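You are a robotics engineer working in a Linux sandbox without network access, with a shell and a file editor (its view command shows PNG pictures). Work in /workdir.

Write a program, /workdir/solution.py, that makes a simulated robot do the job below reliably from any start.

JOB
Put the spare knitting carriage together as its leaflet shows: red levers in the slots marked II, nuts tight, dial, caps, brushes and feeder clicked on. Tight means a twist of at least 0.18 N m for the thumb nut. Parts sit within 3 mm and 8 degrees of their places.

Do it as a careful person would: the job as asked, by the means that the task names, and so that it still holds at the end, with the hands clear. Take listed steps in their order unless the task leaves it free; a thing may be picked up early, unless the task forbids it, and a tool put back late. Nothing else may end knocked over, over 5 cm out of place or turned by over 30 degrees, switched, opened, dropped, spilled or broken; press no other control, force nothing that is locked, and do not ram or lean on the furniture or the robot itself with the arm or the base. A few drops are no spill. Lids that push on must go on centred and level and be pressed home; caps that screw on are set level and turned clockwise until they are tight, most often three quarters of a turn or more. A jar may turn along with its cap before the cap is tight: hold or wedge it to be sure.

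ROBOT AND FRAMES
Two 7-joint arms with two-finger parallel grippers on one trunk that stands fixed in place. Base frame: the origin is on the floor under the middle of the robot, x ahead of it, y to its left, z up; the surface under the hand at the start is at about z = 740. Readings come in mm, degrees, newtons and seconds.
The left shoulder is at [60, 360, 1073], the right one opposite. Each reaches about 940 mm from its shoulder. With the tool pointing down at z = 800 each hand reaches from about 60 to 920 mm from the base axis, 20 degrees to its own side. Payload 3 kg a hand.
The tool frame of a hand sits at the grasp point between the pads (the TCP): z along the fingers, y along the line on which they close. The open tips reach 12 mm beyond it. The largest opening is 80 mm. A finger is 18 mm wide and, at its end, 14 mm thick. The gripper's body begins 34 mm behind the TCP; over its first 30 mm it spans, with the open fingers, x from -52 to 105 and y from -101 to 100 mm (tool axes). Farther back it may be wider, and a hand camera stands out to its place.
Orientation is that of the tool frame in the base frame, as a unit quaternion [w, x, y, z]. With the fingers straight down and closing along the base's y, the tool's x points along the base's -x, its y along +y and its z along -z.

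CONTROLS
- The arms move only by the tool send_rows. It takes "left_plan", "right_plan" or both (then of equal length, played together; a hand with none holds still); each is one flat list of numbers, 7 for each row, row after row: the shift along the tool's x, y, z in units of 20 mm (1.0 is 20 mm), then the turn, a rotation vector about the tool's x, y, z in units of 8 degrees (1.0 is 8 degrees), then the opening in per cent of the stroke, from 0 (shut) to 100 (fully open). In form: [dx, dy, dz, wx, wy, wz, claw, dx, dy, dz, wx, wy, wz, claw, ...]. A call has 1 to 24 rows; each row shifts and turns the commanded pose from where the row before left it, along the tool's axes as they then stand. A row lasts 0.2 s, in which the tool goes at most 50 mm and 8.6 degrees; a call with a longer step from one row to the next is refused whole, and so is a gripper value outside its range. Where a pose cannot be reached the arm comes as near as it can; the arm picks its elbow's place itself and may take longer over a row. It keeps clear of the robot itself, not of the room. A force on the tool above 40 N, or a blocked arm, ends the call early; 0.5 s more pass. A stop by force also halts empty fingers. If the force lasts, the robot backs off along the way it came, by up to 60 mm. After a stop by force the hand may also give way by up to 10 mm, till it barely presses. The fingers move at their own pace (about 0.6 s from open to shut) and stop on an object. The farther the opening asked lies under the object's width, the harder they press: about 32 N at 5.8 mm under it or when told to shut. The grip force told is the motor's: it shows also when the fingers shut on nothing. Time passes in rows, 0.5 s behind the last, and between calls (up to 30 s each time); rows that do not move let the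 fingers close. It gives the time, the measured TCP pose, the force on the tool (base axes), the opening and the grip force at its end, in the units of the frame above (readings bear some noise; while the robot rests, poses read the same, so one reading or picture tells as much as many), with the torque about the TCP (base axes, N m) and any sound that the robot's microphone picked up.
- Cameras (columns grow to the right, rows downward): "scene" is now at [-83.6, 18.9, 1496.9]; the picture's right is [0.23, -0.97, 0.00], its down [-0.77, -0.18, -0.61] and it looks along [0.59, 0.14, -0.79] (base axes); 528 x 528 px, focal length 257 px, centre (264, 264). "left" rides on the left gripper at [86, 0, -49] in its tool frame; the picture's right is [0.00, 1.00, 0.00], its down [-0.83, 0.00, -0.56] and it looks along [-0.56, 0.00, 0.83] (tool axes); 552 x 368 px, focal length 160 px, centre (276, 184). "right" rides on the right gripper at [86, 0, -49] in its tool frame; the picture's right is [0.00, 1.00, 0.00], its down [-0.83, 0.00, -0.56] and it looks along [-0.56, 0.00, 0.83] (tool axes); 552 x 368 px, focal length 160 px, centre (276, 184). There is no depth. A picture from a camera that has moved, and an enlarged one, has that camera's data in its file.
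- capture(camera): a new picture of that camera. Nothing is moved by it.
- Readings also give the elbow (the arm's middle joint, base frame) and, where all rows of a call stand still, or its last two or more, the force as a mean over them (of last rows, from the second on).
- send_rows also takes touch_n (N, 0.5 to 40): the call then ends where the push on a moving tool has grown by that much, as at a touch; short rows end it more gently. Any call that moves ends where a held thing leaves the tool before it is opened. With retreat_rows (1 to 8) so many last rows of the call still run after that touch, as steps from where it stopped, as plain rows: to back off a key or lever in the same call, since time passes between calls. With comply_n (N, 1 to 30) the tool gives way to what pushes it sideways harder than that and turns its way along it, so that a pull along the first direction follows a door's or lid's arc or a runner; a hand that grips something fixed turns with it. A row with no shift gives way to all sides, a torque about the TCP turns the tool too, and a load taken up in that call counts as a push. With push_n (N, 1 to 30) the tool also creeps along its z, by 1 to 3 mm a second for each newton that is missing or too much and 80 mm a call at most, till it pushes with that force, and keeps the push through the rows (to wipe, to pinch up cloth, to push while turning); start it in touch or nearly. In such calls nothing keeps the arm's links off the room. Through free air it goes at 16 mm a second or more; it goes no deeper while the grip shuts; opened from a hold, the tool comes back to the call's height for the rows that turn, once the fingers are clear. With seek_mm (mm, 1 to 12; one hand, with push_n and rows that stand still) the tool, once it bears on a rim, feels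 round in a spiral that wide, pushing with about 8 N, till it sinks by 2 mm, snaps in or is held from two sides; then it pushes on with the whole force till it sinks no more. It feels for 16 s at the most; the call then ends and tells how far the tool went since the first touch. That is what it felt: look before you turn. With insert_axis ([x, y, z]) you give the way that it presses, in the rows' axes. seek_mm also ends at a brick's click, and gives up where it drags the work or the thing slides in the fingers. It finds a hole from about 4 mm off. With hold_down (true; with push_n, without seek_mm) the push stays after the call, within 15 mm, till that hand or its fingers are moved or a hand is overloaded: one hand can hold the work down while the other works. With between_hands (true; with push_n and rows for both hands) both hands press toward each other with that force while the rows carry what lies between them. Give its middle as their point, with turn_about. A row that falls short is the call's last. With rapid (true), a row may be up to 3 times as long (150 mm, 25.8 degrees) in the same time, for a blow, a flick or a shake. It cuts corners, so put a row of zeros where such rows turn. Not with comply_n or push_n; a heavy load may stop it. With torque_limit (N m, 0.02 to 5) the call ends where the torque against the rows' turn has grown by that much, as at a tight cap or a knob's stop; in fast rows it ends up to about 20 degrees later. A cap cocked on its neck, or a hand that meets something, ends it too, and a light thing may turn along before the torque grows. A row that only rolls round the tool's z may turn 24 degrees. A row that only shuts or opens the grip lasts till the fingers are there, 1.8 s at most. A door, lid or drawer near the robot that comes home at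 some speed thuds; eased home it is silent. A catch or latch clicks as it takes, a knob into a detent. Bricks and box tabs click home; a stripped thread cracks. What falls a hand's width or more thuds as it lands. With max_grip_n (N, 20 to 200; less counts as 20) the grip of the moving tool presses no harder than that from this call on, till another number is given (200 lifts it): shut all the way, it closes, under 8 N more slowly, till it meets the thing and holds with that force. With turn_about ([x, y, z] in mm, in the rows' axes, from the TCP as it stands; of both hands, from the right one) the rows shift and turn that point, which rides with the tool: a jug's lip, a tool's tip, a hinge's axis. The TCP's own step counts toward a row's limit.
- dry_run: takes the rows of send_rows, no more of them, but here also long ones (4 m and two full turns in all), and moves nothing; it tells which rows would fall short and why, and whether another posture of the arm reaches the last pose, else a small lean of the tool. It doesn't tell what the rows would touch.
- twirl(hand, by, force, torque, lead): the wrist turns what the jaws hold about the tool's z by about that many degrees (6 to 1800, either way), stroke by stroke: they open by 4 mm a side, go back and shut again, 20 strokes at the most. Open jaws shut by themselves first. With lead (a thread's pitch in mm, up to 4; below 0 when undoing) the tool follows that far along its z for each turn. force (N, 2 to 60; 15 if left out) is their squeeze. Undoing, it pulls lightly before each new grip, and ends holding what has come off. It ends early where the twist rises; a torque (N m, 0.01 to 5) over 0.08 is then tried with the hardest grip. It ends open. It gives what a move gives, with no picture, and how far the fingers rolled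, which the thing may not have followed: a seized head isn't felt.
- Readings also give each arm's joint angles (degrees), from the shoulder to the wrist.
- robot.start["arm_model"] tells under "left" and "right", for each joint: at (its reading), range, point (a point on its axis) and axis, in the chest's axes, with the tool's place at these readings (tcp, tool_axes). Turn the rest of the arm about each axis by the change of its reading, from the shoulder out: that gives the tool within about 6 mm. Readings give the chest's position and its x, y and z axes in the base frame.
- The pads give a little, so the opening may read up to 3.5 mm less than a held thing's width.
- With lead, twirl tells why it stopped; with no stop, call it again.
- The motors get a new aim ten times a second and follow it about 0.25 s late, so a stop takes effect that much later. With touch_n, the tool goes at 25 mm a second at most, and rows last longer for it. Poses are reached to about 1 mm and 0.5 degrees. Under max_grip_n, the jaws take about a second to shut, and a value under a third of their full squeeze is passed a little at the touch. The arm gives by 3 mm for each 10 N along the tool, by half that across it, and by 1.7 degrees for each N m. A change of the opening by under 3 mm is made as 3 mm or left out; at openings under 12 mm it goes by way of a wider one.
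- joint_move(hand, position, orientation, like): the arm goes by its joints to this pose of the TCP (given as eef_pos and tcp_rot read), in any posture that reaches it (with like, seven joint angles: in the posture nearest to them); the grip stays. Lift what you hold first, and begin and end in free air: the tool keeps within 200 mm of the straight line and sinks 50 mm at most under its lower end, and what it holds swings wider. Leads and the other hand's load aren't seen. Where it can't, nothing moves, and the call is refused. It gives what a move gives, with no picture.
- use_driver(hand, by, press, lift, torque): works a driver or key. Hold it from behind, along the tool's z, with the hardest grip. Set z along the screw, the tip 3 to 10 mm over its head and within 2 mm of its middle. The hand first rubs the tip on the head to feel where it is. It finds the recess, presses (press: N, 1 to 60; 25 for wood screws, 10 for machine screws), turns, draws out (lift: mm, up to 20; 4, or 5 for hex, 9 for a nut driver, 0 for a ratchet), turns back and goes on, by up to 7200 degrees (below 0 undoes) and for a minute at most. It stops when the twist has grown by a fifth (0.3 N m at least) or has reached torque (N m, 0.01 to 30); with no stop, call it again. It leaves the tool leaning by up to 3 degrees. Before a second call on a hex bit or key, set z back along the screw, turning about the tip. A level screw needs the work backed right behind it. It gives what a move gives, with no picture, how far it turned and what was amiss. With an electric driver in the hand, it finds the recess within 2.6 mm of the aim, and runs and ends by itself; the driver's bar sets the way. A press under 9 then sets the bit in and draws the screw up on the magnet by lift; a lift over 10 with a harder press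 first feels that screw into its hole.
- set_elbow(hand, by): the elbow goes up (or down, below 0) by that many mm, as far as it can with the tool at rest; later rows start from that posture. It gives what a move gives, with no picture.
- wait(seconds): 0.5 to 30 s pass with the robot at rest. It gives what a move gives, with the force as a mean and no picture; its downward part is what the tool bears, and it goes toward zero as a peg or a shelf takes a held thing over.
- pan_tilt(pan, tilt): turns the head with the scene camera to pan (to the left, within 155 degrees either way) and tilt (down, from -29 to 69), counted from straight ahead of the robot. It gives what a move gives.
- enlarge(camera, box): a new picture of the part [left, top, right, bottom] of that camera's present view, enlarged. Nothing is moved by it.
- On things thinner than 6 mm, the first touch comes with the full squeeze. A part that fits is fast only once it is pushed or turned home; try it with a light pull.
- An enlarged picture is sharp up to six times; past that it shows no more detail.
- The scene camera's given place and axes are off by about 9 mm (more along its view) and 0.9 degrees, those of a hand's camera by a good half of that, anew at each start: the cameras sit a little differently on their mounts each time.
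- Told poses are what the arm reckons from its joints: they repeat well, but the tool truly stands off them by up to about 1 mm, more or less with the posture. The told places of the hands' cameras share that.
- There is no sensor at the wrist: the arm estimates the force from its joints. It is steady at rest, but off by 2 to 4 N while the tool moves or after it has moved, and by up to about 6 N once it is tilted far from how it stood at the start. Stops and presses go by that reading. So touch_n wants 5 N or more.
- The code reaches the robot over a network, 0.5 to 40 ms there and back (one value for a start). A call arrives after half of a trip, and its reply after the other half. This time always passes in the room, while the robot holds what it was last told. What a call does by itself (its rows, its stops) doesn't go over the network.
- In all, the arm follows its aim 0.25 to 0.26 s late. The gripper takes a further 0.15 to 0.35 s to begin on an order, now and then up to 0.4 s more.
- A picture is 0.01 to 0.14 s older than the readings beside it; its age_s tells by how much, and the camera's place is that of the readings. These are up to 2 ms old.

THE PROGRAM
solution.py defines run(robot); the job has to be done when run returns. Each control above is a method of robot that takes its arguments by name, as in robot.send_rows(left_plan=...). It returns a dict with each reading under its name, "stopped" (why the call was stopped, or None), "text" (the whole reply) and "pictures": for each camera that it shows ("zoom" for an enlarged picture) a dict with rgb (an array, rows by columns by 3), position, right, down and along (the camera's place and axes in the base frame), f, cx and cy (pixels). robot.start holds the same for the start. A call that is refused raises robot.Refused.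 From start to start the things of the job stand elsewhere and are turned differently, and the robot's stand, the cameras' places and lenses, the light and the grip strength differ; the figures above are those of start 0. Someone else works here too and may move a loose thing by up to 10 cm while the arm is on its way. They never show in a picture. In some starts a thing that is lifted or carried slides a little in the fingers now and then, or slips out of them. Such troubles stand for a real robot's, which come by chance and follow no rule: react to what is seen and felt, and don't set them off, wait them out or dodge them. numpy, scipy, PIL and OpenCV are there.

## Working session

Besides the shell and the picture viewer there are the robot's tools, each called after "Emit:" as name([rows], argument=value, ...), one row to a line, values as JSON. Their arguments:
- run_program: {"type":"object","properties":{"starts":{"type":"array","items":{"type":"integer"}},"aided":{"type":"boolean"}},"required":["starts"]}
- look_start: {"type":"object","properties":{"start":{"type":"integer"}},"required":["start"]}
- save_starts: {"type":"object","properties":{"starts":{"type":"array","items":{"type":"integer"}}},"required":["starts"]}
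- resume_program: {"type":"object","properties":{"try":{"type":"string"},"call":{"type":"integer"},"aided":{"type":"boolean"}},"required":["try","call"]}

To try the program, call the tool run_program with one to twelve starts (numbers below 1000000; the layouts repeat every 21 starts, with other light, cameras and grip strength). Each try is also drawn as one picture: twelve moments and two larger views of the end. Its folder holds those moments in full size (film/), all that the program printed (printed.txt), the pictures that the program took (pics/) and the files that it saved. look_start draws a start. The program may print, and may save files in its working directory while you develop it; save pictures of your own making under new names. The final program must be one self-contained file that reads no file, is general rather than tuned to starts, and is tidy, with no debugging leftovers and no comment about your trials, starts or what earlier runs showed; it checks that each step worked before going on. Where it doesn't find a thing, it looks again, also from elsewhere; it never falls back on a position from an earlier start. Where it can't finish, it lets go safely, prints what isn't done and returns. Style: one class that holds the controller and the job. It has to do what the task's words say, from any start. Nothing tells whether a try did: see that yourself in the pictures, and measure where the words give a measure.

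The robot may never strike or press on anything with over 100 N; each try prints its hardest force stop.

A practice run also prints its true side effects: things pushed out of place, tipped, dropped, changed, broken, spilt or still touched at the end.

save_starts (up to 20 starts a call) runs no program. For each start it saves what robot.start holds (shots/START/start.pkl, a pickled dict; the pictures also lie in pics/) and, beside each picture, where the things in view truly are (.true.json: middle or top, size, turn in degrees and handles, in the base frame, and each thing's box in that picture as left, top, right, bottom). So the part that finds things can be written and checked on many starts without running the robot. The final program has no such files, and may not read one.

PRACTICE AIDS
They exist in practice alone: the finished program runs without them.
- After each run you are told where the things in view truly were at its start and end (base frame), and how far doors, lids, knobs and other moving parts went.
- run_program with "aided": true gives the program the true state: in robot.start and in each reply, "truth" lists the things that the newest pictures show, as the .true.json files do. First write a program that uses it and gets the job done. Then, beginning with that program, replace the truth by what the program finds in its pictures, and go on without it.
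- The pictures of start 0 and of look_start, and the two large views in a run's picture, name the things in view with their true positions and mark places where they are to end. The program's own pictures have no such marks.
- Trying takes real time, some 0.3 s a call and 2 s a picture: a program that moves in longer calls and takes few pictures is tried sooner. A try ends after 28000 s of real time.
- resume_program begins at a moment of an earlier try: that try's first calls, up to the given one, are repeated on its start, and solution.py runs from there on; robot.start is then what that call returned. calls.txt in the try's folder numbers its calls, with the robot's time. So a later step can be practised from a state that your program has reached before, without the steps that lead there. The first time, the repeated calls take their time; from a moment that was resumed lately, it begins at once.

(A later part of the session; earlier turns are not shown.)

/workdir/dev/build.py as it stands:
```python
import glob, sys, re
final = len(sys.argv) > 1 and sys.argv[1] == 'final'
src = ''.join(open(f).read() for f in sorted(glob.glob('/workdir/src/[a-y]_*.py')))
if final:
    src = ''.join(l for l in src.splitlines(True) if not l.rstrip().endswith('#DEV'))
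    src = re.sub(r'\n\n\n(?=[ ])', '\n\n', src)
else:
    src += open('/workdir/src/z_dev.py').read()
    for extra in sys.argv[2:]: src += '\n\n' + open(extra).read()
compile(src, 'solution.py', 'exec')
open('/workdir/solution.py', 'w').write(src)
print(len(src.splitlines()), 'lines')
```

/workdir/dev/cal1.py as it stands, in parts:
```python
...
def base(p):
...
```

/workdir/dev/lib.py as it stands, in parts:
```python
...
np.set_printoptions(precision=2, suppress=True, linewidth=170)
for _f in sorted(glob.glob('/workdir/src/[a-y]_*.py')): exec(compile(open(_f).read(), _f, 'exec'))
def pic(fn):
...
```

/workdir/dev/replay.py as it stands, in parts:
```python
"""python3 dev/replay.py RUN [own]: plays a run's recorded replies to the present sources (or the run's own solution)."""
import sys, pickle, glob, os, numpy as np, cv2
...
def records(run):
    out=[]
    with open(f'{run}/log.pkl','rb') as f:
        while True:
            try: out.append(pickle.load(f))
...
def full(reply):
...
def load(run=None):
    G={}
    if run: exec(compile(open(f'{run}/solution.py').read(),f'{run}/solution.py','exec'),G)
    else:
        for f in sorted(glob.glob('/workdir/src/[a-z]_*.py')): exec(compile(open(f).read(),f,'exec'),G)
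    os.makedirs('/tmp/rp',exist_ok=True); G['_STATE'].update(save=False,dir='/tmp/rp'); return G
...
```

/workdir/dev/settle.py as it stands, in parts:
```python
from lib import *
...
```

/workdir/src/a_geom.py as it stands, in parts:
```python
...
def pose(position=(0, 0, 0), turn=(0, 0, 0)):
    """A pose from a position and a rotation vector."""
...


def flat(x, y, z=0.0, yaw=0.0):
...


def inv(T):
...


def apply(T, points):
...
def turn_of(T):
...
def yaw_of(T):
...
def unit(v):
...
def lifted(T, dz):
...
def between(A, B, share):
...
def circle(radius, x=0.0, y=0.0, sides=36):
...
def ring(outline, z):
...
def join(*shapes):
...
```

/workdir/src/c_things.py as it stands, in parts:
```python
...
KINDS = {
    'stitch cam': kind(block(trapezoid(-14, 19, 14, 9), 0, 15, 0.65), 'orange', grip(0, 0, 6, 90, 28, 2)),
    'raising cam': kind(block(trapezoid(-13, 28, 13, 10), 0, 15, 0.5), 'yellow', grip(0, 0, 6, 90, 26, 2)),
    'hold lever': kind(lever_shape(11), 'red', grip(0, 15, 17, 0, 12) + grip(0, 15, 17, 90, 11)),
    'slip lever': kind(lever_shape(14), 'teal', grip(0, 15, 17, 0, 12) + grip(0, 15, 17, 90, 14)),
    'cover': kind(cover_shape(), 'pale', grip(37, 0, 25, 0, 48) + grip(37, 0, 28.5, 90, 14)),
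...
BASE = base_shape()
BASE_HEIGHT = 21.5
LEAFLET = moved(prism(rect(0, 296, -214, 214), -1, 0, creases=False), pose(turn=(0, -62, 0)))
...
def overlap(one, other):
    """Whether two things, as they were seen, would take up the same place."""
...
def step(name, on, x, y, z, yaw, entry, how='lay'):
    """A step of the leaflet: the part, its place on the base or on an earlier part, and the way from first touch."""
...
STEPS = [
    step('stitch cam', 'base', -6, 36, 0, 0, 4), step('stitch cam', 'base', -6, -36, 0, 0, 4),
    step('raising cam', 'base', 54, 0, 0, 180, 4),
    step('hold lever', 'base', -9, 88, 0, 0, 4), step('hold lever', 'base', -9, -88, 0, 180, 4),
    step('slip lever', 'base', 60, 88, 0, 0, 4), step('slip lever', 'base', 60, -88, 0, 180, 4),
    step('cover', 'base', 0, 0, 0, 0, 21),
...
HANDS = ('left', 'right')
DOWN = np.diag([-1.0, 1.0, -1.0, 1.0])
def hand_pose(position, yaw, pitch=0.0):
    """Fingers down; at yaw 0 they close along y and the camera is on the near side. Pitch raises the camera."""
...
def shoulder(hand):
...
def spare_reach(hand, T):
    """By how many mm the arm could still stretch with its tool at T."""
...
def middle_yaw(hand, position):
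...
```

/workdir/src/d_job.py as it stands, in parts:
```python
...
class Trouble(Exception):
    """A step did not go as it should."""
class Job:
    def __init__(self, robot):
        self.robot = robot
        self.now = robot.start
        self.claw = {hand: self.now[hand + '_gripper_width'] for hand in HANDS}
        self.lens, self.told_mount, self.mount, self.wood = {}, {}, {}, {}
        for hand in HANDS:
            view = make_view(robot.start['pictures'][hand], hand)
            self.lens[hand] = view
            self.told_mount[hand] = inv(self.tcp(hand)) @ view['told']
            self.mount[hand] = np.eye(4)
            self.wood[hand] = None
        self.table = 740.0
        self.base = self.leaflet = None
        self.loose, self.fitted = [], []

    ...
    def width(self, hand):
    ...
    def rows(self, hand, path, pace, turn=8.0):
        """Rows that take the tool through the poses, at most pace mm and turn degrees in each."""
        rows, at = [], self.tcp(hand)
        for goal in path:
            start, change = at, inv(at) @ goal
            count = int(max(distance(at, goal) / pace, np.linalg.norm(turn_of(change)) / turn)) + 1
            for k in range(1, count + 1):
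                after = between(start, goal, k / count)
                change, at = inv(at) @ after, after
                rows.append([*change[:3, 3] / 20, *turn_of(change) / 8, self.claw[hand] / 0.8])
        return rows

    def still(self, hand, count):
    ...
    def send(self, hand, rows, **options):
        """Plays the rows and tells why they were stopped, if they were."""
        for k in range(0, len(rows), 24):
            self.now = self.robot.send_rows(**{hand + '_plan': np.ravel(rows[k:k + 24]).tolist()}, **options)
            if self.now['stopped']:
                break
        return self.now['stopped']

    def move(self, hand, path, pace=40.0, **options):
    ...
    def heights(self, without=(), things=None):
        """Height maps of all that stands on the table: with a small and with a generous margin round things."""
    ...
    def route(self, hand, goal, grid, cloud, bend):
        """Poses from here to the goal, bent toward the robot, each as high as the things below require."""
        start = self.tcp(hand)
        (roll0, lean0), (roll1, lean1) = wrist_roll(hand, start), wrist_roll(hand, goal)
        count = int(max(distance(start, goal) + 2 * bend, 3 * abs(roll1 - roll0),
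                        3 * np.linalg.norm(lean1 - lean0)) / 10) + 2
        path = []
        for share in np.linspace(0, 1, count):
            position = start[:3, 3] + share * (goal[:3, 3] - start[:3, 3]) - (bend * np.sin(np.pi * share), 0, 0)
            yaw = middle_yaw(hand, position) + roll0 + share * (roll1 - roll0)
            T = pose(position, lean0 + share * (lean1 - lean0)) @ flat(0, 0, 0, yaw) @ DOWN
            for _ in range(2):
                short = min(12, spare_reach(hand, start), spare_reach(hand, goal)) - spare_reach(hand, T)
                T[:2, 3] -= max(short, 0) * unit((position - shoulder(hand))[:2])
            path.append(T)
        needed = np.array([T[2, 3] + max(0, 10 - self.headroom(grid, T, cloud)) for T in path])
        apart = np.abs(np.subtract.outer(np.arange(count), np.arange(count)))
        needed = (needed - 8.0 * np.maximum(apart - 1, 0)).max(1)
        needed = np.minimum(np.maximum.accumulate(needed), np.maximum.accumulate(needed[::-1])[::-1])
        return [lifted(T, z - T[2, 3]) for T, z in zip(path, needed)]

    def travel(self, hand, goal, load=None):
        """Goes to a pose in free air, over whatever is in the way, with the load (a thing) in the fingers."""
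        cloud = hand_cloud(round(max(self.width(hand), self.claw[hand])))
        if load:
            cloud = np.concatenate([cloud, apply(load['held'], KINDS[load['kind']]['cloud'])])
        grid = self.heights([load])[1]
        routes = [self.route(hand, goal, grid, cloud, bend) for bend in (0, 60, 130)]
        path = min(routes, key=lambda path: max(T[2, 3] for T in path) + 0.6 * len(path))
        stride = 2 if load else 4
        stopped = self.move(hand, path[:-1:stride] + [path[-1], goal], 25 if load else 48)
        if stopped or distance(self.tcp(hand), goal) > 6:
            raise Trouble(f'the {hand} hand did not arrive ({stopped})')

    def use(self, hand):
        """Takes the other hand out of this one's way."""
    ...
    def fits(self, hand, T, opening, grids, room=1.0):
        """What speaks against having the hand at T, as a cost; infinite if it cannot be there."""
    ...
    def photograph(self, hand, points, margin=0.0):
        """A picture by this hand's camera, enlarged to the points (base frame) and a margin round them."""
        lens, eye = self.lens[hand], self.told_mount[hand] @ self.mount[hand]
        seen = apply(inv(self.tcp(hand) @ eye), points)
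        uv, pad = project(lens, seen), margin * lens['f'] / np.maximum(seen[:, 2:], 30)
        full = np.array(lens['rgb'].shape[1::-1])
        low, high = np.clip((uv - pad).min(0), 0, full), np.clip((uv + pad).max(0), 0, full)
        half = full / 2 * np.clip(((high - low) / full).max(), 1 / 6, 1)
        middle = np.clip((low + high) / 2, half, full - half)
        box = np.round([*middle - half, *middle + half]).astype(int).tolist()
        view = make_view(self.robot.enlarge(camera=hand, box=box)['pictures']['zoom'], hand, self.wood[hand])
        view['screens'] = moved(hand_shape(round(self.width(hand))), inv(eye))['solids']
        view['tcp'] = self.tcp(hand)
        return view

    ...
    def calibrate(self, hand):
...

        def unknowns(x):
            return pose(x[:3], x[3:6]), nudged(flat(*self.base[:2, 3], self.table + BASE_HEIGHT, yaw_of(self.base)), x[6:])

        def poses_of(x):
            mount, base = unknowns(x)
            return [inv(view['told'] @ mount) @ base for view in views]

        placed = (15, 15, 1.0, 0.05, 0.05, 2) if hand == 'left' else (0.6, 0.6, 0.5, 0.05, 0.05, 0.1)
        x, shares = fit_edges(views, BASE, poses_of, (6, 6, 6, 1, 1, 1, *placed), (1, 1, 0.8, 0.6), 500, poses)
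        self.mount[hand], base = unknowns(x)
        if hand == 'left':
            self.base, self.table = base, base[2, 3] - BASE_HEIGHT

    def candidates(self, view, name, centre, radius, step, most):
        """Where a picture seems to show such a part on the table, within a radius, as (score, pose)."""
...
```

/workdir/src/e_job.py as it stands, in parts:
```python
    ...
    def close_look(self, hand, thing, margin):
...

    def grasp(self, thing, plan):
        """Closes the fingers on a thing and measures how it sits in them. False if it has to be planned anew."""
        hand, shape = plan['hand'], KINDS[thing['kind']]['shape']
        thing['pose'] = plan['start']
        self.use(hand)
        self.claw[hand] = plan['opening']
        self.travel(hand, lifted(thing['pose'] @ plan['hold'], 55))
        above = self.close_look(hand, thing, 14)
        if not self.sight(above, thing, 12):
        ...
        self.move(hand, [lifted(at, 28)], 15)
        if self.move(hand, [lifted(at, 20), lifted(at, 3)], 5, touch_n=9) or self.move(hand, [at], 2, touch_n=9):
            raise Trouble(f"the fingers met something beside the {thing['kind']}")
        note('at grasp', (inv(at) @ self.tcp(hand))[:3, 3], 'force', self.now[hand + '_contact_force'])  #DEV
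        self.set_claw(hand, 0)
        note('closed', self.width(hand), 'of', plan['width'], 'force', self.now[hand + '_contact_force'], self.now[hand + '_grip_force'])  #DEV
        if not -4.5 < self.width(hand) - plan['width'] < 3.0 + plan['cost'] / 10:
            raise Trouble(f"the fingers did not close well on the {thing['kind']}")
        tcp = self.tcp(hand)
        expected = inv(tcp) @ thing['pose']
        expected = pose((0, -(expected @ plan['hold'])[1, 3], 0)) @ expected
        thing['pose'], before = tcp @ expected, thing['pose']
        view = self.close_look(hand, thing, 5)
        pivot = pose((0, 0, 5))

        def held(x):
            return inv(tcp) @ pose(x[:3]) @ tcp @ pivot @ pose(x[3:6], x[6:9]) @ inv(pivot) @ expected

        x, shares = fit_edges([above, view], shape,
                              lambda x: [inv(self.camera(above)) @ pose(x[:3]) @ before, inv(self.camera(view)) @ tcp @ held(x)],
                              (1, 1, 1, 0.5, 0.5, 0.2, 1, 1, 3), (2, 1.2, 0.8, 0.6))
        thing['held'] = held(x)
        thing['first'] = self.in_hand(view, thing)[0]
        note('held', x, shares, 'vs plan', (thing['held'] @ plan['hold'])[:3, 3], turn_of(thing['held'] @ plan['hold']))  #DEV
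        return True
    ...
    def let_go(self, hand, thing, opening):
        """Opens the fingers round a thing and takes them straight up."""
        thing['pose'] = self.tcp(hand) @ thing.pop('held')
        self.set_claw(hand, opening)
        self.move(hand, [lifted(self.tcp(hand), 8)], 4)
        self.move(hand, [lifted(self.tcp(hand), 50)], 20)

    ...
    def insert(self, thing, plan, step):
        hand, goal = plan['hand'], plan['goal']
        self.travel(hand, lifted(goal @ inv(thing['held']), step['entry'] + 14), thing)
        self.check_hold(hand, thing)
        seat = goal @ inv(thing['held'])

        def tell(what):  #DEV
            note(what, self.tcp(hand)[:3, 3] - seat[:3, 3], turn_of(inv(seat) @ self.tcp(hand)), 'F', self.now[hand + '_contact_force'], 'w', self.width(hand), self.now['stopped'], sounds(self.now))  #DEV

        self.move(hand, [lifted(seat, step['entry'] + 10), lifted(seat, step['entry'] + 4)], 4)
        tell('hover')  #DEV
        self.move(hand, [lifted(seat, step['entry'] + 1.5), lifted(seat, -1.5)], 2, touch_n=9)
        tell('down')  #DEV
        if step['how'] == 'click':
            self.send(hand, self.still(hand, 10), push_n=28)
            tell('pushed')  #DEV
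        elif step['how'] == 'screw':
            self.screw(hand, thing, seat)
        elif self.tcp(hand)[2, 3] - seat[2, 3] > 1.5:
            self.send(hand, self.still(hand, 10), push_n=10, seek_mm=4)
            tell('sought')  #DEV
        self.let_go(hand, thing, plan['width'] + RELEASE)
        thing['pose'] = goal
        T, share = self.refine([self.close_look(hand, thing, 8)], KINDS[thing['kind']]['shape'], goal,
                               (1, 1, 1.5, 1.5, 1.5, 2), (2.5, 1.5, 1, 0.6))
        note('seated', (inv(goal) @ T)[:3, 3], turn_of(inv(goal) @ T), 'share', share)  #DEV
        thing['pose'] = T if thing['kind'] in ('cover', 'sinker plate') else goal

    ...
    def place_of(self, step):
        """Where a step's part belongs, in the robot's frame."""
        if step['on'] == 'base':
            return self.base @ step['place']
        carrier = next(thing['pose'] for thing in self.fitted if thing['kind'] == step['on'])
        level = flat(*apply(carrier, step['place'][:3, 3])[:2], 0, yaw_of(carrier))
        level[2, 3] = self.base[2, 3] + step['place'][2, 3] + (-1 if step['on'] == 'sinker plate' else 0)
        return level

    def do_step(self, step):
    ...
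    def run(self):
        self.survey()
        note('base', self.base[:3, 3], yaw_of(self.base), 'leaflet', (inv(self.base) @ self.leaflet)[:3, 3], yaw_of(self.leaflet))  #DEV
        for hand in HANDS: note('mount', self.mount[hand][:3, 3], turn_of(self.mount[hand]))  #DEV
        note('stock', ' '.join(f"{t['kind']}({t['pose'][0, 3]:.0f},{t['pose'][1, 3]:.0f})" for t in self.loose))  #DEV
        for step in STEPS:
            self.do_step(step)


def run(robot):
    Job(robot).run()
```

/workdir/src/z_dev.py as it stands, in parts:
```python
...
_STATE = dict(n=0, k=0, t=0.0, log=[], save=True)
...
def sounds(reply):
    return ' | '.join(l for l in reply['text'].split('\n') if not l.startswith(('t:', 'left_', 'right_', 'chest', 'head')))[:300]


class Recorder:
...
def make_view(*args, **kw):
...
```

```bash
cd /workdir/dev && python3 - <<'EOF'
s=open('lib.py').read()
s=s.replace("for _f in sorted(glob.glob('/workdir/src/[a-y]_*.py')): exec(compile(open(_f).read(), _f, 'exec'))","""_src=''.join(open(_f).read() for _f in sorted(glob.glob('/workdir/src/[a-y]_*.py'))); open('/tmp/all.py','w').write(_src)
exec(compile(_src,'/tmp/all.py','exec'))
def note(*a): print(*a)""")
open('lib.py','w').write(s)
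s=open('replay.py').read()
s=s.replace("        for f in sorted(glob.glob('/workdir/src/[a-z]_*.py')): exec(compile(open(f).read(),f,'exec'),G)","        src=''.join(open(f).read() for f in sorted(glob.glob('/workdir/src/[a-z]_*.py'))); open('/tmp/allz.py','w').write(src); exec(compile(src,'/tmp/allz.py','exec'),G)")
open('replay.py','w').write(s)
EOF
python3 settle.py ../runs/011_start0 67 112
```

```text
67 r 22 t126.2 meas-aim [-0.05  0.45  1.99] [ 0.01 -0.12  0.06] F [-0.8, 0.2, 1.4] 
68 l 14 t130.0 meas-aim [-0.15 -0.29  0.25] [0.32 0.07 0.01] F [-1.1, 1.5, 0.7] 
69 l    pic      meas-aim [ 0.   -0.07  0.14] [0.24 0.   0.03]
70 l 3 t131.5 meas-aim [-0.15 -0.21 -0.17] [ 0.13  0.36 -0.01] F [-0.5, 0.7, 1.1] 
71 l 7 t133.4 meas-aim [-0.33 -0.5   0.21] [ 0.02 -0.18  0.09] F [-0.2, 1.2, 1.5] 
72 l 3 t134.6 meas-aim [ 0.27 -0.7   0.58] [ 0.23 -0.21  0.18] F [-0.1, 1.3, 1.6] 
73 l 3 t136.1 meas-aim [ 0.27 -0.8   0.48] [-0.19 -0.01  0.18] F [0.3, 1.4, 1.3] 
74 l    pic      meas-aim [ 0.17 -0.45  0.69] [-0.27 -0.02  0.11]
75 l 20 t140.8 meas-aim [ 0.08 -0.7  -0.02] [-0.24 -0.15 -0.16] F [-0.6, 0.9, 0.9] 
76 l    pic      meas-aim [ 0.56 -0.51 -0.28] [-0.35  0.09 -0.21]
77 l 4 t142.1 meas-aim [-0.17 -0.73  0.1 ] [ 0.16 -0.07 -0.01] F [1.1, 0.9, 1.4] 
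78 l 7 t144.0 meas-aim [-0.4  -0.74  2.42] [-0.08  0.01  0.13] F [-0.9, 1.8, 3.8] 
79 l 3 t145.6 meas-aim [-0.6  -0.94  0.12] [-0.08  0.01  0.13] F [-0.7, 1.8, 1.3] 
80 l 4 t146.9 meas-aim [-0.21 -0.85  1.02] [-0.08  0.01  0.13] F [-0.3, 0.9, -1.3] 
81 l 4 t148.2 meas-aim [-0.08 -0.45  1.12] [-0.08  0.01  0.13] F [0.5, 1.2, 0.0] 
82 l    pic      meas-aim [ 0.44 -0.38  0.97] [-0.11  0.17  0.17]
83 l 11 t151.4 meas-aim [-0.67 -0.9   1.06] [-0.05 -0.01 -0.29] F [1.0, 0.5, 0.8] 
84 l    pic      meas-aim [-0.47 -0.53  1.15] [-0.15  0.15 -0.23]
85 l 3 t152.8 meas-aim [ 0.58 -0.7   0.72] [-0.04  0.04 -0.17] F [0.7, 0.8, 0.6] 
86 l 7 t154.7 meas-aim [-0.16 -0.67  0.68] [-0.03  0.09 -0.05] F [-0.8, 1.7, 0.7] 
87 l 3 t155.8 meas-aim [-0.02 -0.66  1.04] [-0.01  0.14  0.07] F [0.0, 1.3, 1.3] 
88 l 3 t157.3 meas-aim [-0.02 -0.66  1.04] [-0.01  0.14  0.07] F [0.0, 1.4, 1.4] 
89 l    pic      meas-aim [ 0.38 -0.48  1.06] [-0.06  0.27 -0.07]
90 l 16 t161.2 meas-aim [-0.15 -0.49  0.9 ] [ 0.05 -0.22 -0.23] F [0.2, 1.5, 0.3] 
91 l    pic      meas-aim [ 0.16 -0.43  0.82] [-0.13  0.03 -0.19]
92 l 5 t162.7 meas-aim [-0.13 -0.84  0.83] [-0.03 -0.14 -0.13] F [-0.3, 1.6, 0.5] 
93 l 7 t164.7 meas-aim [-0.09 -0.78  2.66] [-0.12 -0.07 -0.02] F [0.1, 1.5, 1.7] stopped in row 7 (left hand): the force on the tool changed by as much as was asked; the commanded pose now lies on the row's line, as far along as the tool got
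94 l 3 t166.0 meas-aim [0. 0. 0.] [0. 0. 0.] F [0.0, 1.2, 1.1] 
95 l 4 t167.4 meas-aim [ 0.1  0.1 -0.3] [0. 0. 0.] F [-0.3, 1.6, -1.3] 
96 l 4 t168.7 meas-aim [-0.2  0.6  0.3] [0. 0. 0.] F [-0.4, 0.0, -0.4] 
97 l    pic      meas-aim [0.08 0.7  0.43] [-0.04  0.18 -0.06]
98 l 19 t173.1 meas-aim [ 0.2  1.3 -0.2] [0.11 0.11 0.23] F [0.9, 0.4, 0.6] 
99 r 14 t176.9 meas-aim [0.17 1.18 1.76] [ 0.14 -0.17  0.17] F [0.8, -1.5, 0.5] 
100 r    pic      meas-aim [0.6  1.05 1.72] [ 0.18 -0.11  0.09]
101 r 3 t178.3 meas-aim [0.26 1.08 1.66] [ 0.05 -0.16  0.11] F [0.3, 0.1, -0.9] 
102 r 7 t180.2 meas-aim [0.71 0.81 2.17] [-0.05 -0.16  0.05] F [-1.3, -1.1, -0.1] 
103 r 3 t181.3 meas-aim [1.   0.51 1.99] [-0.14 -0.16 -0.01] F [0.9, -0.4, -1.2] 
104 r 3 t182.8 meas-aim [1.   0.51 1.99] [-0.14 -0.16 -0.01] F [1.0, -0.5, -1.1] 
105 r    pic      meas-aim [1.44 0.31 1.89] [ 0.01 -0.05 -0.06]
106 r 20 t187.6 meas-aim [0.58 0.41 1.79] [ 0.18 -0.25  0.06] F [-0.1, -1.8, -0.6] 
107 r    pic      meas-aim [1.24 0.58 1.93] [ 0.4  -0.14  0.01]
108 r 4 t188.9 meas-aim [0.23 0.7  2.61] [-0.02 -0.21  0.12] F [-0.4, -2.0, 1.9] 
109 r 7 t190.8 meas-aim [0.54 0.88 5.92] [ 0.18 -0.57  0.02] F [-1.8, -1.7, 6.2] 
110 r 10 t197.9 meas-aim [1.14 2.68 3.02] [-0.15  0.56  0.67] F [-2.6, -1.2, -0.4] stopped in row 10 (right hand): it sank and bears again, or is held from two sides; the commanded pose is now the measured one
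111 r 3 t199.4 meas-aim [-0.1  0.   0. ] [0. 0. 0.] F [-1.8, -0.1, -1.9] 
[[ -0.    -0.83  -0.56  85.9 ]
 [  1.    -0.     0.    -0.23]
 [ -0.    -0.56   0.83 -48.97]
 [  0.     0.     0.     1.  ]] [[ -0.    -0.83  -0.57  85.8 ]
 [  1.    -0.    -0.     0.3 ]
 [ -0.    -0.57   0.83 -48.7 ]
 [  0.     0.     0.     1.  ]]
```

```bash
cd /workdir/dev && cat > settle2.py <<'EOF'
from lib import *
import replay
R=replay.records(sys.argv[1])
def tcp(r,h):
    w,x,y,z=r[h+'_tcp_rot']; return pose(r[h+'_eef_pos'],Rotation.from_quat([x,y,z,w]).as_rotvec(degrees=True))
now=R[0][2]; aim={h:tcp(now,h) for h in HANDS}
N=np.eye(4); a=np.radians(34.3); N[:3,:3]=np.array([[0,1,0],[-np.cos(a),0,-np.sin(a)],[-np.sin(a),0,np.cos(a)]]).T; N[:3,3]=(86.2,0,-49.1)
D={h:[] for h in HANDS}
for k,(n,a,r) in enumerate(R[1:],1):
    if n=='send_rows': now=r
    elif n=='enlarge':
        h=a['camera']; T=inv(tcp(now,h))@make_view(replay.full(r)['pictures']['zoom'],h)['told']@inv(N); D[h].append(np.r_[T[:3,3],turn_of(T)])
for h in HANDS: print(h,len(D[h]),np.mean(D[h],0),np.std(D[h],0))
print(R[40][2].keys()); print(R[40][2]['text']); print({k:v for k,v in R[40][2]['pictures']['zoom'].items() if k!='rgb'}); print(R[45][2]['text']); print(R[110][2]['text'])
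EOF
python3 settle2.py ../runs/011_start0
```

```text
left 33 [-0.25  0.03  0.12 -0.09  0.09  0.05] [0.2  0.16 0.22 0.1  0.13 0.05]
right 21 [-0.57 -0.18  0.33  0.05  0.01  0.04] [0.35 0.45 0.2  0.14 0.07 0.04]
dict_keys(['stopped', 'text', '5.04 times; it has an f, cx and cy of its own', 'pictures'])
5.04 times; it has an f, cx and cy of its own
{'position': array([ 778.3, -283.7,  807.5]), 'right': array([-1.  , -0.05, -0.  ]), 'down': array([-0.04,  0.82,  0.56]), 'along': array([-0.03,  0.56, -0.83]), 'f': 804.6, 'cx': 263.4, 'cy': -95.8, 'age_s': 0.094}
t: 90.4
left_eef_pos: [419.6, 560.0, 1118.1]
left_tcp_rot: [-0.002, -0.001, 1.0, -0.002]
left_contact_force: [0.8, 1.2, 0.6]
left_wrist_torque: [0.08, 0.12, -0.06]
left_gripper_width: 80.0
left_grip_force: 0.0
left_joint angles: [-43.5, -26.3, 12.7, 137.6, 6.1, 68.5, -34.2]
left_elbow: [22.9, 300.1, 1392.1]
right_eef_pos: [632.9, 185.6, 780.8]
right_tcp_rot: [0.004, -0.707, 0.707, 0.003]
right_contact_force: [1.4, -0.6, 1.1]
right_wrist_torque: [0.13, 0.22, 0.23]
right_gripper_width: 27.0
right_grip_force: 31.9
right_joint angles: [36.5, 71.5, 14.6, 48.0, -15.5, 61.5, -41.4]
right_elbow: [309.0, -150.0, 1096.9]
right joints allow a turn about the tool's z of: [170.0, -170.0]
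chest position: [-0.0, 0.0, 1073.0]
chest axes: [[1.0, 0.0, 0.0], [0.0, 1.0, 0.0], [0.0, 0.0, 1.0]]
head pan, tilt: [13.3, 52.4]
t: 197.9
left_eef_pos: [420.4, 560.7, 1119.5]
left_tcp_rot: [-0.001, 0.002, 1.0, -0.001]
left_contact_force: [0.6, 0.9, 0.1]
left_mean force: [0.7, 1.01, -0.12]
left_wrist_torque: [0.03, -0.03, -0.14]
left_gripper_width: 19.2
left_grip_force: 0.1
left_joint angles: [-65.4, -30.4, 31.4, 137.0, 16.3, 70.5, -43.4]
left_elbow: [57.9, 252.1, 1381.1]
right_eef_pos: [631.6, 48.1, 791.4]
right_tcp_rot: [-0.014, -0.702, 0.712, -0.005]
right_contact_force: [-2.6, -1.2, -0.4]
right_mean force: [-1.79, -1.46, 7.77]
right_wrist_torque: [0.03, -0.27, 0.18]
right_gripper_width: 10.5
right_grip_force: 32.3
right_joint angles: [24.1, 50.1, 14.2, 86.4, -16.1, 46.9, -44.5]
right_elbow: [320.1, -221.9, 1213.9]
right joints allow a turn about the tool's z of: [190.0, -180.0]
the right tool went since the first touch: [0.4, 2.0, -2.5]
chest position: [-0.0, 0.0, 1073.0]
chest axes: [[1.0, 0.0001, 0.0], [-0.0001, 1.0, 0.0], [0.0, 0.0, 1.0]]
head pan, tilt: [13.3, 52.4]
stopped in row 10 (right hand): it sank and bears again, or is held from two sides; the commanded pose is now the measured one
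```

```bash
cd /workdir && python3 - <<'EOF'
s=open('src/d_job.py').read()
s=s.replace('''        self.lens, self.told_mount, self.mount, self.wood = {}, {}, {}, {}
        for hand in HANDS:
            view = make_view(robot.start['pictures'][hand], hand)
            self.lens[hand] = view
            self.told_mount[hand] = inv(self.tcp(hand)) @ view['told']
            self.mount[hand] = np.eye(4)
            self.wood[hand] = None
''','''        self.aim = {hand: self.tcp(hand) for hand in HANDS}
        self.lens = {hand: make_view(robot.start['pictures'][hand], hand) for hand in HANDS}
        self.told_mount = {hand: inv(self.tcp(hand)) @ self.lens[hand]['told'] for hand in HANDS}
        self.mount = {hand: np.eye(4) for hand in HANDS}      # how each camera truly sits, against its told pose
        self.pictures_taken = {hand: 1 for hand in HANDS}
        self.wood = {hand: None for hand in HANDS}
''')
s=s.replace("rows, at = [], self.tcp(hand)","rows, at = [], self.aim[hand]")
s=s.replace('''            if self.now['stopped']:
                break
        return self.now['stopped']
''','''            if self.now['stopped'] or 'push_n' in options:
                self.aim[hand] = self.tcp(hand)
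                break
            for row in np.array(rows[k:k + 24]):
                self.aim[hand] = self.aim[hand] @ pose(20 * row[:3], 8 * row[3:6])
        return self.now['stopped']
''')
s=s.replace("        start = self.tcp(hand)\n        (roll0","        start = self.aim[hand]\n        (roll0")
s=s.replace('''            raise Trouble(f'the {hand} hand did not arrive ({stopped})')
''','''            raise Trouble(f'the {hand} hand did not arrive ({stopped})')
        self.aim[hand] = between(self.aim[hand], self.tcp(hand), 0.3)
''')
s=s.replace('''        view['tcp'] = self.tcp(hand)
''','''        if self.pictures_taken[hand] < 12:
            self.pictures_taken[hand] += 1
            self.told_mount[hand] = between(self.told_mount[hand], inv(self.tcp(hand)) @ view['told'],
                                            1 / self.pictures_taken[hand])
        view['tcp'] = view['told'] @ inv(self.told_mount[hand])
        self.aim[hand] = between(self.aim[hand], view['tcp'], 0.5)
''')
s=s.replace("placed = (15, 15, 1.0,","placed = (15, 15, 0.5,")
open('src/d_job.py','w').write(s)
s=open('src/e_job.py').read()
s=s.replace('''        tcp = self.tcp(hand)
        expected = inv(tcp) @ thing['pose']
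        expected = pose((0, -(expected @ plan['hold'])[1, 3], 0)) @ expected
        thing['pose'], before = tcp @ expected, thing['pose']
        view = self.close_look(hand, thing, 5)
        pivot = pose((0, 0, 5))
''','''        view = self.close_look(hand, thing, 5)
        tcp, before, pivot = view['tcp'], thing['pose'], pose((0, 0, 5))
        expected = inv(tcp) @ before
        expected = pose((0, -(expected @ plan['hold'])[1, 3], 0)) @ expected
''')
s=s.replace("[lifted(self.tcp(hand), 8)]","[lifted(self.aim[hand], 8)]").replace("[lifted(self.tcp(hand), 50)]","[lifted(self.aim[hand], 50)]")
s=s.replace("thing['pose'] = T if thing['kind'] in ('cover', 'sinker plate') else goal","thing['pose'] = flat(*T[:2, 3], goal[2, 3], yaw_of(T)) if thing['kind'] in ('cover', 'sinker plate') else goal")
s=s.replace('''        carrier = next(thing['pose'] for thing in self.fitted if thing['kind'] == step['on'])
        level = flat(*apply(carrier, step['place'][:3, 3])[:2], 0, yaw_of(carrier))
        level[2, 3] = self.base[2, 3] + step['place'][2, 3] + (-1 if step['on'] == 'sinker plate' else 0)
        return level
''','''        return next(thing['pose'] for thing in self.fitted if thing['kind'] == step['on']) @ step['place']
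''')
s=s.replace("        for step in STEPS:\n            self.do_step(step)\n","        self.assemble()\n\n    def assemble(self):\n        for step in STEPS[len(self.fitted):]:\n            checkpoint(self)  #DEV\n            self.do_step(step)\n")
open('src/e_job.py','w').write(s)
s=open('src/c_things.py').read()
s=s.replace("BASE_HEIGHT = 21.5","BASE_HEIGHT = 22.0")
open('src/c_things.py','w').write(s)
s=open('src/z_dev.py').read()
s=s.replace("'chest', 'head')))[:300]","'chest', 'head', 'stopped', 'left joints', 'right joints')))[:200]")
a=s.index("def run(robot):")
s=s[:a]+'''def checkpoint(job):
    if _STATE['save']:
        state = {k: v for k, v in vars(job).items() if k != 'robot'}
        state['now'] = {k: v for k, v in job.now.items() if k not in ('pictures', 'arm_model')}
        state['lens'] = {h: dict(v, rgb=np.zeros(v['rgb'].shape[:2] + (0,))) for h, v in job.lens.items()}
        pickle.dump(state, open(f"state{_STATE['n']:03d}.pkl", 'wb'))


RESUME = None


def run(robot):
    t0 = time.time()
    if RESUME:
        job = Job.__new__(Job)
        vars(job).update(pickle.loads(bytes.fromhex(RESUME[1])), robot=Recorder(robot))
        _STATE['n'] = RESUME[0]
    else:
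        job = Job(Recorder(robot))
    try:
        (job.assemble if RESUME else job.run)()
    except (Exception, SystemExit):
        note('EXCEPTION', traceback.format_exc()[-700:])
    note('END real', time.time() - t0, 'cpu', time.process_time())
    return job
'''
open('src/z_dev.py','w').write(s)
s=open('dev/build.py').read()
s=s.replace("    for extra in sys.argv[2:]: src += '\\n\\n' + open(extra).read()","""    for extra in sys.argv[2:]:
        if extra.endswith('.pkl'): src += f"\\nRESUME = ({int(re.findall(r'state(\\d+)', extra)[0])}, '{open(extra, 'rb').read().hex()}')\\n"
        else: src += '\\n\\n' + open(extra).read()""")
open('dev/build.py','w').write(s)
EOF
cat > dev/x_nut.py <<'EOF'
def _screw(self, hand, thing, seat):
    def tell(w):
        n=self.now; note(w,'dz',self.tcp(hand)[2,3]-seat[2,3],'yaw',yaw_of(self.tcp(hand)@DOWN),'F',n[hand+'_contact_force'],'Tz',n[hand+'_wrist_torque'][2],'w',self.width(hand),(n['stopped'] or '')[:150],sounds(n))
    self.send(hand,self.still(hand,5),push_n=5); tell('push')
    for k in range(3):
        self.send(hand,[[0,0,0,0,0,.5,0]]*4,push_n=5,torque_limit=.25); tell('roll')
    raise SystemExit
Job.screw=_screw
EOF
python3 dev/build.py dev dev/x_nut.py
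```

```text
1257 lines
```

Emit:
run_program(starts=[0])

```text
start 0: the program ran to its end; ended at 133 s after 69 calls; force stops 0; side effects: none; picture: runs/012_start0/film.png
truly, at the start (base frame, mm): raising cam middle [416.0, 254.0, 747.0], turned -22.0 degrees; stitch cam middle [773.0, -198.0, 747.0], turned -87.0 degrees; stitch cam middle [681.0, -240.0, 747.0], turned 146.0 degrees; loose hold lever middle [385.0, 178.0, 756.0], turned 108.0 degrees; loose slip lever middle [481.0, 133.0, 756.0], turned -137.0 degrees; loose hold lever middle [584.0, -265.0, 756.0], turned -127.0 degrees; loose slip lever middle [345.0, -201.0, 756.0], turned 67.0 degrees; carriage cover middle [640.0, 480.0, 759.0], turned 96.0 degrees; dial ring middle [484.0, -67.0, 744.0], turned -177.0 degrees; loose carriage handle middle [836.0, 477.0, 766.0], turned 4.0 degrees; counter tripper middle [653.0, -128.0, 749.0], turned -28.0 degrees; sinker plate middle [366.0, 454.0, 749.0], turned 149.0 degrees; numbered dial middle [840.0, -311.0, 748.0], turned 138.0 degrees; handle cap middle [393.0, -94.0, 748.0], turned 140.0 degrees; handle cap middle [461.0, -233.0, 748.0], turned -3.0 degrees; thumb nut middle [393.0, 86.0, 750.0], turned 41.0 degrees
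truly, at the end (base frame, mm): raising cam middle [347.0, 249.0, 747.0], turned -22.0 degrees; stitch cam middle [633.0, 185.0, 769.0], turned -90.0 degrees; stitch cam middle [633.0, 113.0, 769.0], turned -90.0 degrees; loose hold lever middle [385.0, 178.0, 756.0], turned 108.0 degrees; loose slip lever middle [481.0, 133.0, 756.0], turned -137.0 degrees; loose hold lever middle [584.0, -265.0, 756.0], turned -127.0 degrees; loose slip lever middle [345.0, -201.0, 756.0], turned 67.0 degrees; carriage cover middle [640.0, 480.0, 759.0], turned 96.0 degrees; dial ring middle [484.0, -67.0, 744.0], turned -177.0 degrees; loose carriage handle middle [836.0, 477.0, 766.0], turned 4.0 degrees; counter tripper middle [653.0, -128.0, 749.0], turned -28.0 degrees; sinker plate middle [366.0, 454.0, 749.0], turned 149.0 degrees; numbered dial middle [840.0, -311.0, 748.0], turned 138.0 degrees; handle cap middle [393.0, -94.0, 748.0], turned 140.0 degrees; handle cap middle [461.0, -233.0, 748.0], turned -3.0 degrees; thumb nut middle [393.0, 86.0, 750.0], turned 41.0 degrees
ever(387,177) cap(395,-93) hold lever(586,-264) raising cam(417,253) tripper(652,-134) sinker plate(361,443) brush(900,-126) brush(654,-64) cover(667,481) handle(840,475) feeder(597,-29)
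 33   54s STEP 0 stitch cam direct right cost 7.14 from [775.42 -196.93] roll [34.67 [0.00 -0.00 0.00]] 1.37
 35   77s sight stitch cam score 0.87 share 1.00 moved [-1.29 -0.59 -0.26] tilt 0.01
 38   82s at grasp [-1.22 -0.03 -0.60] force [0.40 -0.20 -0.40]
 39   83s closed 27.00 of 28 force [0.30 -0.10 -0.80] 32.20
 40   83s held [-0.02 0.22 -0.30 -0.38 -0.26 -0.00 0.10 0.38 0.00] [1.00 1.00] vs plan [0.38 -0.24 1.04] [-0.21 0.19 -0.04]
 43   90s slide [-0.09 0.01 0.14] [0.04 -0.40 -0.03] most 0.35 share 0.89 width 27.00
 44   91s hover [-0.86 0.11 7.31] [-0.40 0.17 -0.14] F [-1.20 -2.30 0.40] w 27.00 None 
 45   93s down [-1.16 0.21 -0.49] [-0.40 0.17 -0.14] F [-0.40 0.40 1.30] w 27.00 None 
 49   97s seated [-0.73 0.02 -0.53] [-3.44 1.88 0.41] share 0.88
 49   97s STEP 1 stitch cam direct right cost 3.92 from [683.08 -239.16] roll [-90.44 [0.00 -0.00 -0.00]] 5.39
 52  104s sight stitch cam score 0.98 share 1.00 moved [-1.27 -1.01 -0.30] tilt 0.02
 55  108s at grasp [0.06 -0.45 0.19] force [0.80 0.60 -0.10]
 56  110s closed 27.00 of 28 force [0.80 0.50 -0.10] 31.70
 57  110s held [0.14 -0.09 -0.23 -0.25 -0.23 -0.02 -0.06 -0.01 0.12] [1.00 1.00] vs plan [-0.96 -0.23 0.19] [0.17 -0.06 0.18]
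 60  116s slide [0.38 -0.04 -0.34] [0.01 -0.17 -0.12] most 0.56 share 0.99 width 27.00
 61  118s hover [0.35 -0.46 8.25] [-0.18 0.25 0.15] F [-0.10 -0.80 0.50] w 27.00 None 
 62  120s down [-0.45 0.34 -0.95] [-0.26 0.17 0.15] F [0.70 0.30 -0.20] w 27.00 None 
 66  124s seated [-0.21 0.04 -0.99] [-2.85 1.00 0.29] share 0.94
 66  124s STEP 2 raising cam direct left cost 9.32 from [417.41 253.00] roll [39.16 [-0.01 -0.00 -0.00]] -26.73
 69  133s EXCEPTION Traceback (most recent call last):
  File "solution.py", line 1243, in run
    (job.assemble if RESUME else job.run)()
    ~~~~~~~~~~~~~~~~~~~~~~~~~~~~~~~~~~~~~^^
  File "solution.py", line 1142, in run
    self.assemble()
    ~~~~~~~~~~~~~^^
  File "solution.py", line 1147, in assemble
    self.do_step(step)
    ~~~~~~~~~~~~^^^^^^
  File "solution.py", line 1126, in do_step
    if not self.grasp(thing, plan):
           ~~~~~~~~~~^^^^^^^^^^^^^
  File "solution.py", line 1008, in grasp
    raise Trouble(f"the {thing['kind']} is not where it was")
<run_path>.Trouble: the raising cam is not where it was

 69  133s END real 113.96 cpu 29.48
```

```bash
cd /workdir && python3 - <<'EOF'
s=open('src/e_job.py').read()
s=s.replace('''            raise Trouble(f"the {thing['kind']} is not where it was")
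''','''            self.search(hand, thing)
            return False
''')
s=s.replace('''    def grasp(self''','''    def look_over(self, hand, point, radius, height, turn=0):
        """A picture of the table round a point, from as nearly above it as the hand can get."""
        facing = middle_yaw(hand, point) + (45 if hand == 'left' else -45) + turn
        T = hand_pose((*point[:2], self.table + height), facing) @ pose((-40, 0, 0))
        grids = self.heights()
        for _ in range(40):
            if spare_reach(hand, T) > 15 and self.fits(hand, T, 80, grids, 15) < 8:
                break
            T[:2, 3] -= 10 * unit((T[:3, 3] - shoulder(hand))[:2])
        self.use(hand)
        self.claw[hand] = 80
        self.travel(hand, T)
        return self.photograph(hand, ring(circle(radius, *point[:2], 8), self.table))

    def search(self, hand, thing):
        """Finds a thing that is not where it was."""
        name, last = thing['kind'], thing['pose'][:3, 3]
        others = [other for other in self.loose if other is not thing]
        view = self.look_over(hand, last, 115 + KINDS[name]['size'] / 2, 190)
        found = [(score, T) for score, T in self.candidates(view, name, last, 125, 3, 4)
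                 if not any(overlap(dict(thing, pose=T), other) for other in others)]
        score, T = max(found, key=lambda f: f[0], default=(0, None))
        note('search', name, [f[0] for f in found], None if T is None else T[:3, 3])  #DEV
        if score < 0.45:
            raise Trouble(f'the {name} was not found')
        thing['pose'] = T

    def grasp(self''')
open('src/e_job.py','w').write(s)
EOF
ls runs/012_start0/*.pkl; python3 dev/build.py dev dev/x_nut.py runs/012_start0/state066.pkl
```

```text
runs/012_start0/log.pkl
runs/012_start0/state033.pkl
runs/012_start0/state049.pkl
runs/012_start0/state066.pkl
1287 lines
```

Emit:
resume_program(try="012_start0", call=66)

```text
start 0: the program ran to its end; ended at 275 s after 92 calls; force stops 0; side effects: none; picture: runs/013_start0/film.png
truly, at the start (base frame, mm): raising cam middle [416.0, 254.0, 747.0], turned -22.0 degrees; stitch cam middle [773.0, -198.0, 747.0], turned -87.0 degrees; stitch cam middle [681.0, -240.0, 747.0], turned 146.0 degrees; loose hold lever middle [385.0, 178.0, 756.0], turned 108.0 degrees; loose slip lever middle [481.0, 133.0, 756.0], turned -137.0 degrees; loose hold lever middle [584.0, -265.0, 756.0], turned -127.0 degrees; loose slip lever middle [345.0, -201.0, 756.0], turned 67.0 degrees; carriage cover middle [640.0, 480.0, 759.0], turned 96.0 degrees; dial ring middle [484.0, -67.0, 744.0], turned -177.0 degrees; loose carriage handle middle [836.0, 477.0, 766.0], turned 4.0 degrees; counter tripper middle [653.0, -128.0, 749.0], turned -28.0 degrees; sinker plate middle [366.0, 454.0, 749.0], turned 149.0 degrees; numbered dial middle [840.0, -311.0, 748.0], turned 138.0 degrees; handle cap middle [393.0, -94.0, 748.0], turned 140.0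 degrees; handle cap middle [461.0, -233.0, 748.0], turned -3.0 degrees; thumb nut middle [393.0, 86.0, 750.0], turned 41.0 degrees
truly, at the end (base frame, mm): raising cam middle [694.0, 150.0, 769.0], turned -90.0 degrees; stitch cam middle [633.0, 185.0, 769.0], turned -90.0 degrees; stitch cam middle [633.0, 113.0, 769.0], turned -90.0 degrees; loose hold lever middle [631.0, 237.0, 778.0], turned 90.0 degrees; loose slip lever middle [699.0, 61.0, 778.0], turned -90.0 degrees; loose hold lever middle [630.0, 61.0, 778.0], turned -90.0 degrees; loose slip lever middle [700.0, 237.0, 778.0], turned 90.0 degrees; carriage cover middle [639.0, 407.0, 761.0], turned 54.0 degrees; dial ring middle [484.0, -67.0, 744.0], turned -177.0 degrees; loose carriage handle middle [836.0, 477.0, 766.0], turned 4.0 degrees; counter tripper middle [653.0, -128.0, 749.0], turned -28.0 degrees; numbered dial middle [840.0, -311.0, 748.0], turned 138.0 degrees; handle cap middle [393.0, -94.0, 748.0], turned 140.0 degrees; handle cap middle [461.0, -233.0, 748.0], turned -3.0 degrees; thumb nut middle [393.0, 86.0, 750.0], turned 41.0 degrees; brush wheel middle [652.0, -65.0, 749.0], turned 149.0 degrees
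asp [-0.42 0.30 -1.18] force [0.00 0.00 0.40]
124  221s closed 13.30 of 14 force [0.20 0.10 0.90] 32.10
125  221s held [-0.07 -0.13 -0.23 -0.05 0.36 0.10 -0.33 -1.06 0.49] [1.00 1.00] vs plan [-0.10 0.32 1.02] [-0.34 -1.18 0.63]
128  229s slide [0.59 -0.00 -0.31] [-0.09 -0.82 -0.16] most 0.91 share 1.00 width 13.30
129  230s hover [-0.21 -0.40 7.25] [0.24 -0.53 -0.03] F [-1.00 1.80 1.00] w 13.30 None 
130  232s down [0.19 -0.30 0.85] [0.16 -0.93 0.05] F [-1.80 1.60 6.50] w 13.30 None 
134  237s seated [0.80 -0.47 0.86] [-0.76 -0.15 0.08] share 0.99
134  237s STEP 6 slip lever direct left cost 1.64 from [483.21 131.87] roll [-63.10 [-0.01 -0.00 0.00]] -18.99
136  240s sight slip lever score 0.87 share 0.99 moved [-0.90 1.01 0.01] tilt 0.01
139  245s at grasp [-0.57 -0.06 -0.98] force [0.10 1.40 2.00]
140  246s closed 13.30 of 14 force [0.10 1.50 2.20] 31.70
141  246s held [-0.03 -0.03 -0.07 -0.29 0.26 -0.01 -0.33 0.36 0.03] [0.99 1.00] vs plan [0.02 0.24 0.74] [-0.13 0.55 -0.02]
143  251s slide [-0.19 0.02 0.16] [0.10 0.23 0.03] most 0.28 share 1.00 width 13.30
144  252s hover [-0.22 -0.19 8.25] [0.22 -0.24 -0.13] F [-1.10 1.40 1.00] w 13.30 None 
145  254s down [-0.32 -0.59 -0.05] [0.22 -0.08 -0.13] F [-0.50 0.60 3.70] w 13.30 None 
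149  258s seated [-0.10 -0.16 0.28] [-0.45 -0.32 0.11] share 0.97
149  258s STEP 7 cover direct left cost 3.11 from [667.14 481.35] roll [39.47 [0.01 -0.03 0.00]] -116.26
152  265s sight cover score 0.68 share 0.68 moved [-1.72 1.15 0.55] tilt 0.02
155  270s at grasp [-0.59 -0.01 0.67] force [0.10 1.30 1.80]
156  272s closed 47.70 of 48 force [0.20 1.40 1.80] 31.70
157  272s held [-0.10 -0.01 0.02 0.57 0.15 0.17 0.02 -0.25 0.01] [0.62 0.81] vs plan [1.29 0.16 -0.59] [-0.10 -0.14 -0.05]
158  275s EXCEPTION ~~~~~~~~~~~~~~~~~~~^^
  File "solution.py", line 1175, in assemble
    self.do_step(step)
    ~~~~~~~~~~~~^^^^^^
  File "solution.py", line 1159, in do_step
    self.insert(thing, plan, step)
    ~~~~~~~~~~~^^^^^^^^^^^^^^^^^^^
  File "solution.py", line 1107, in insert
    self.travel(hand, lifted(goal @ inv(thing['held']), step['entry'] + 14), thing)
    ~~~~~~~~~~~^^^^^^^^^^^^^^^^^^^^^^^^^^^^^^^^^^^^^^^^^^^^^^^^^^^^^^^^^^^^^^^^^^^^
  File "solution.py", line 772, in travel
    raise Trouble(f'the {hand} hand did not arrive ({stopped})')
<run_path>.Trouble: the left hand did not arrive (stopped in row 14 (left hand): the held thing left the tool; the commanded pose is now the measured one)

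158  275s END real 170.12 cpu 6.51
```

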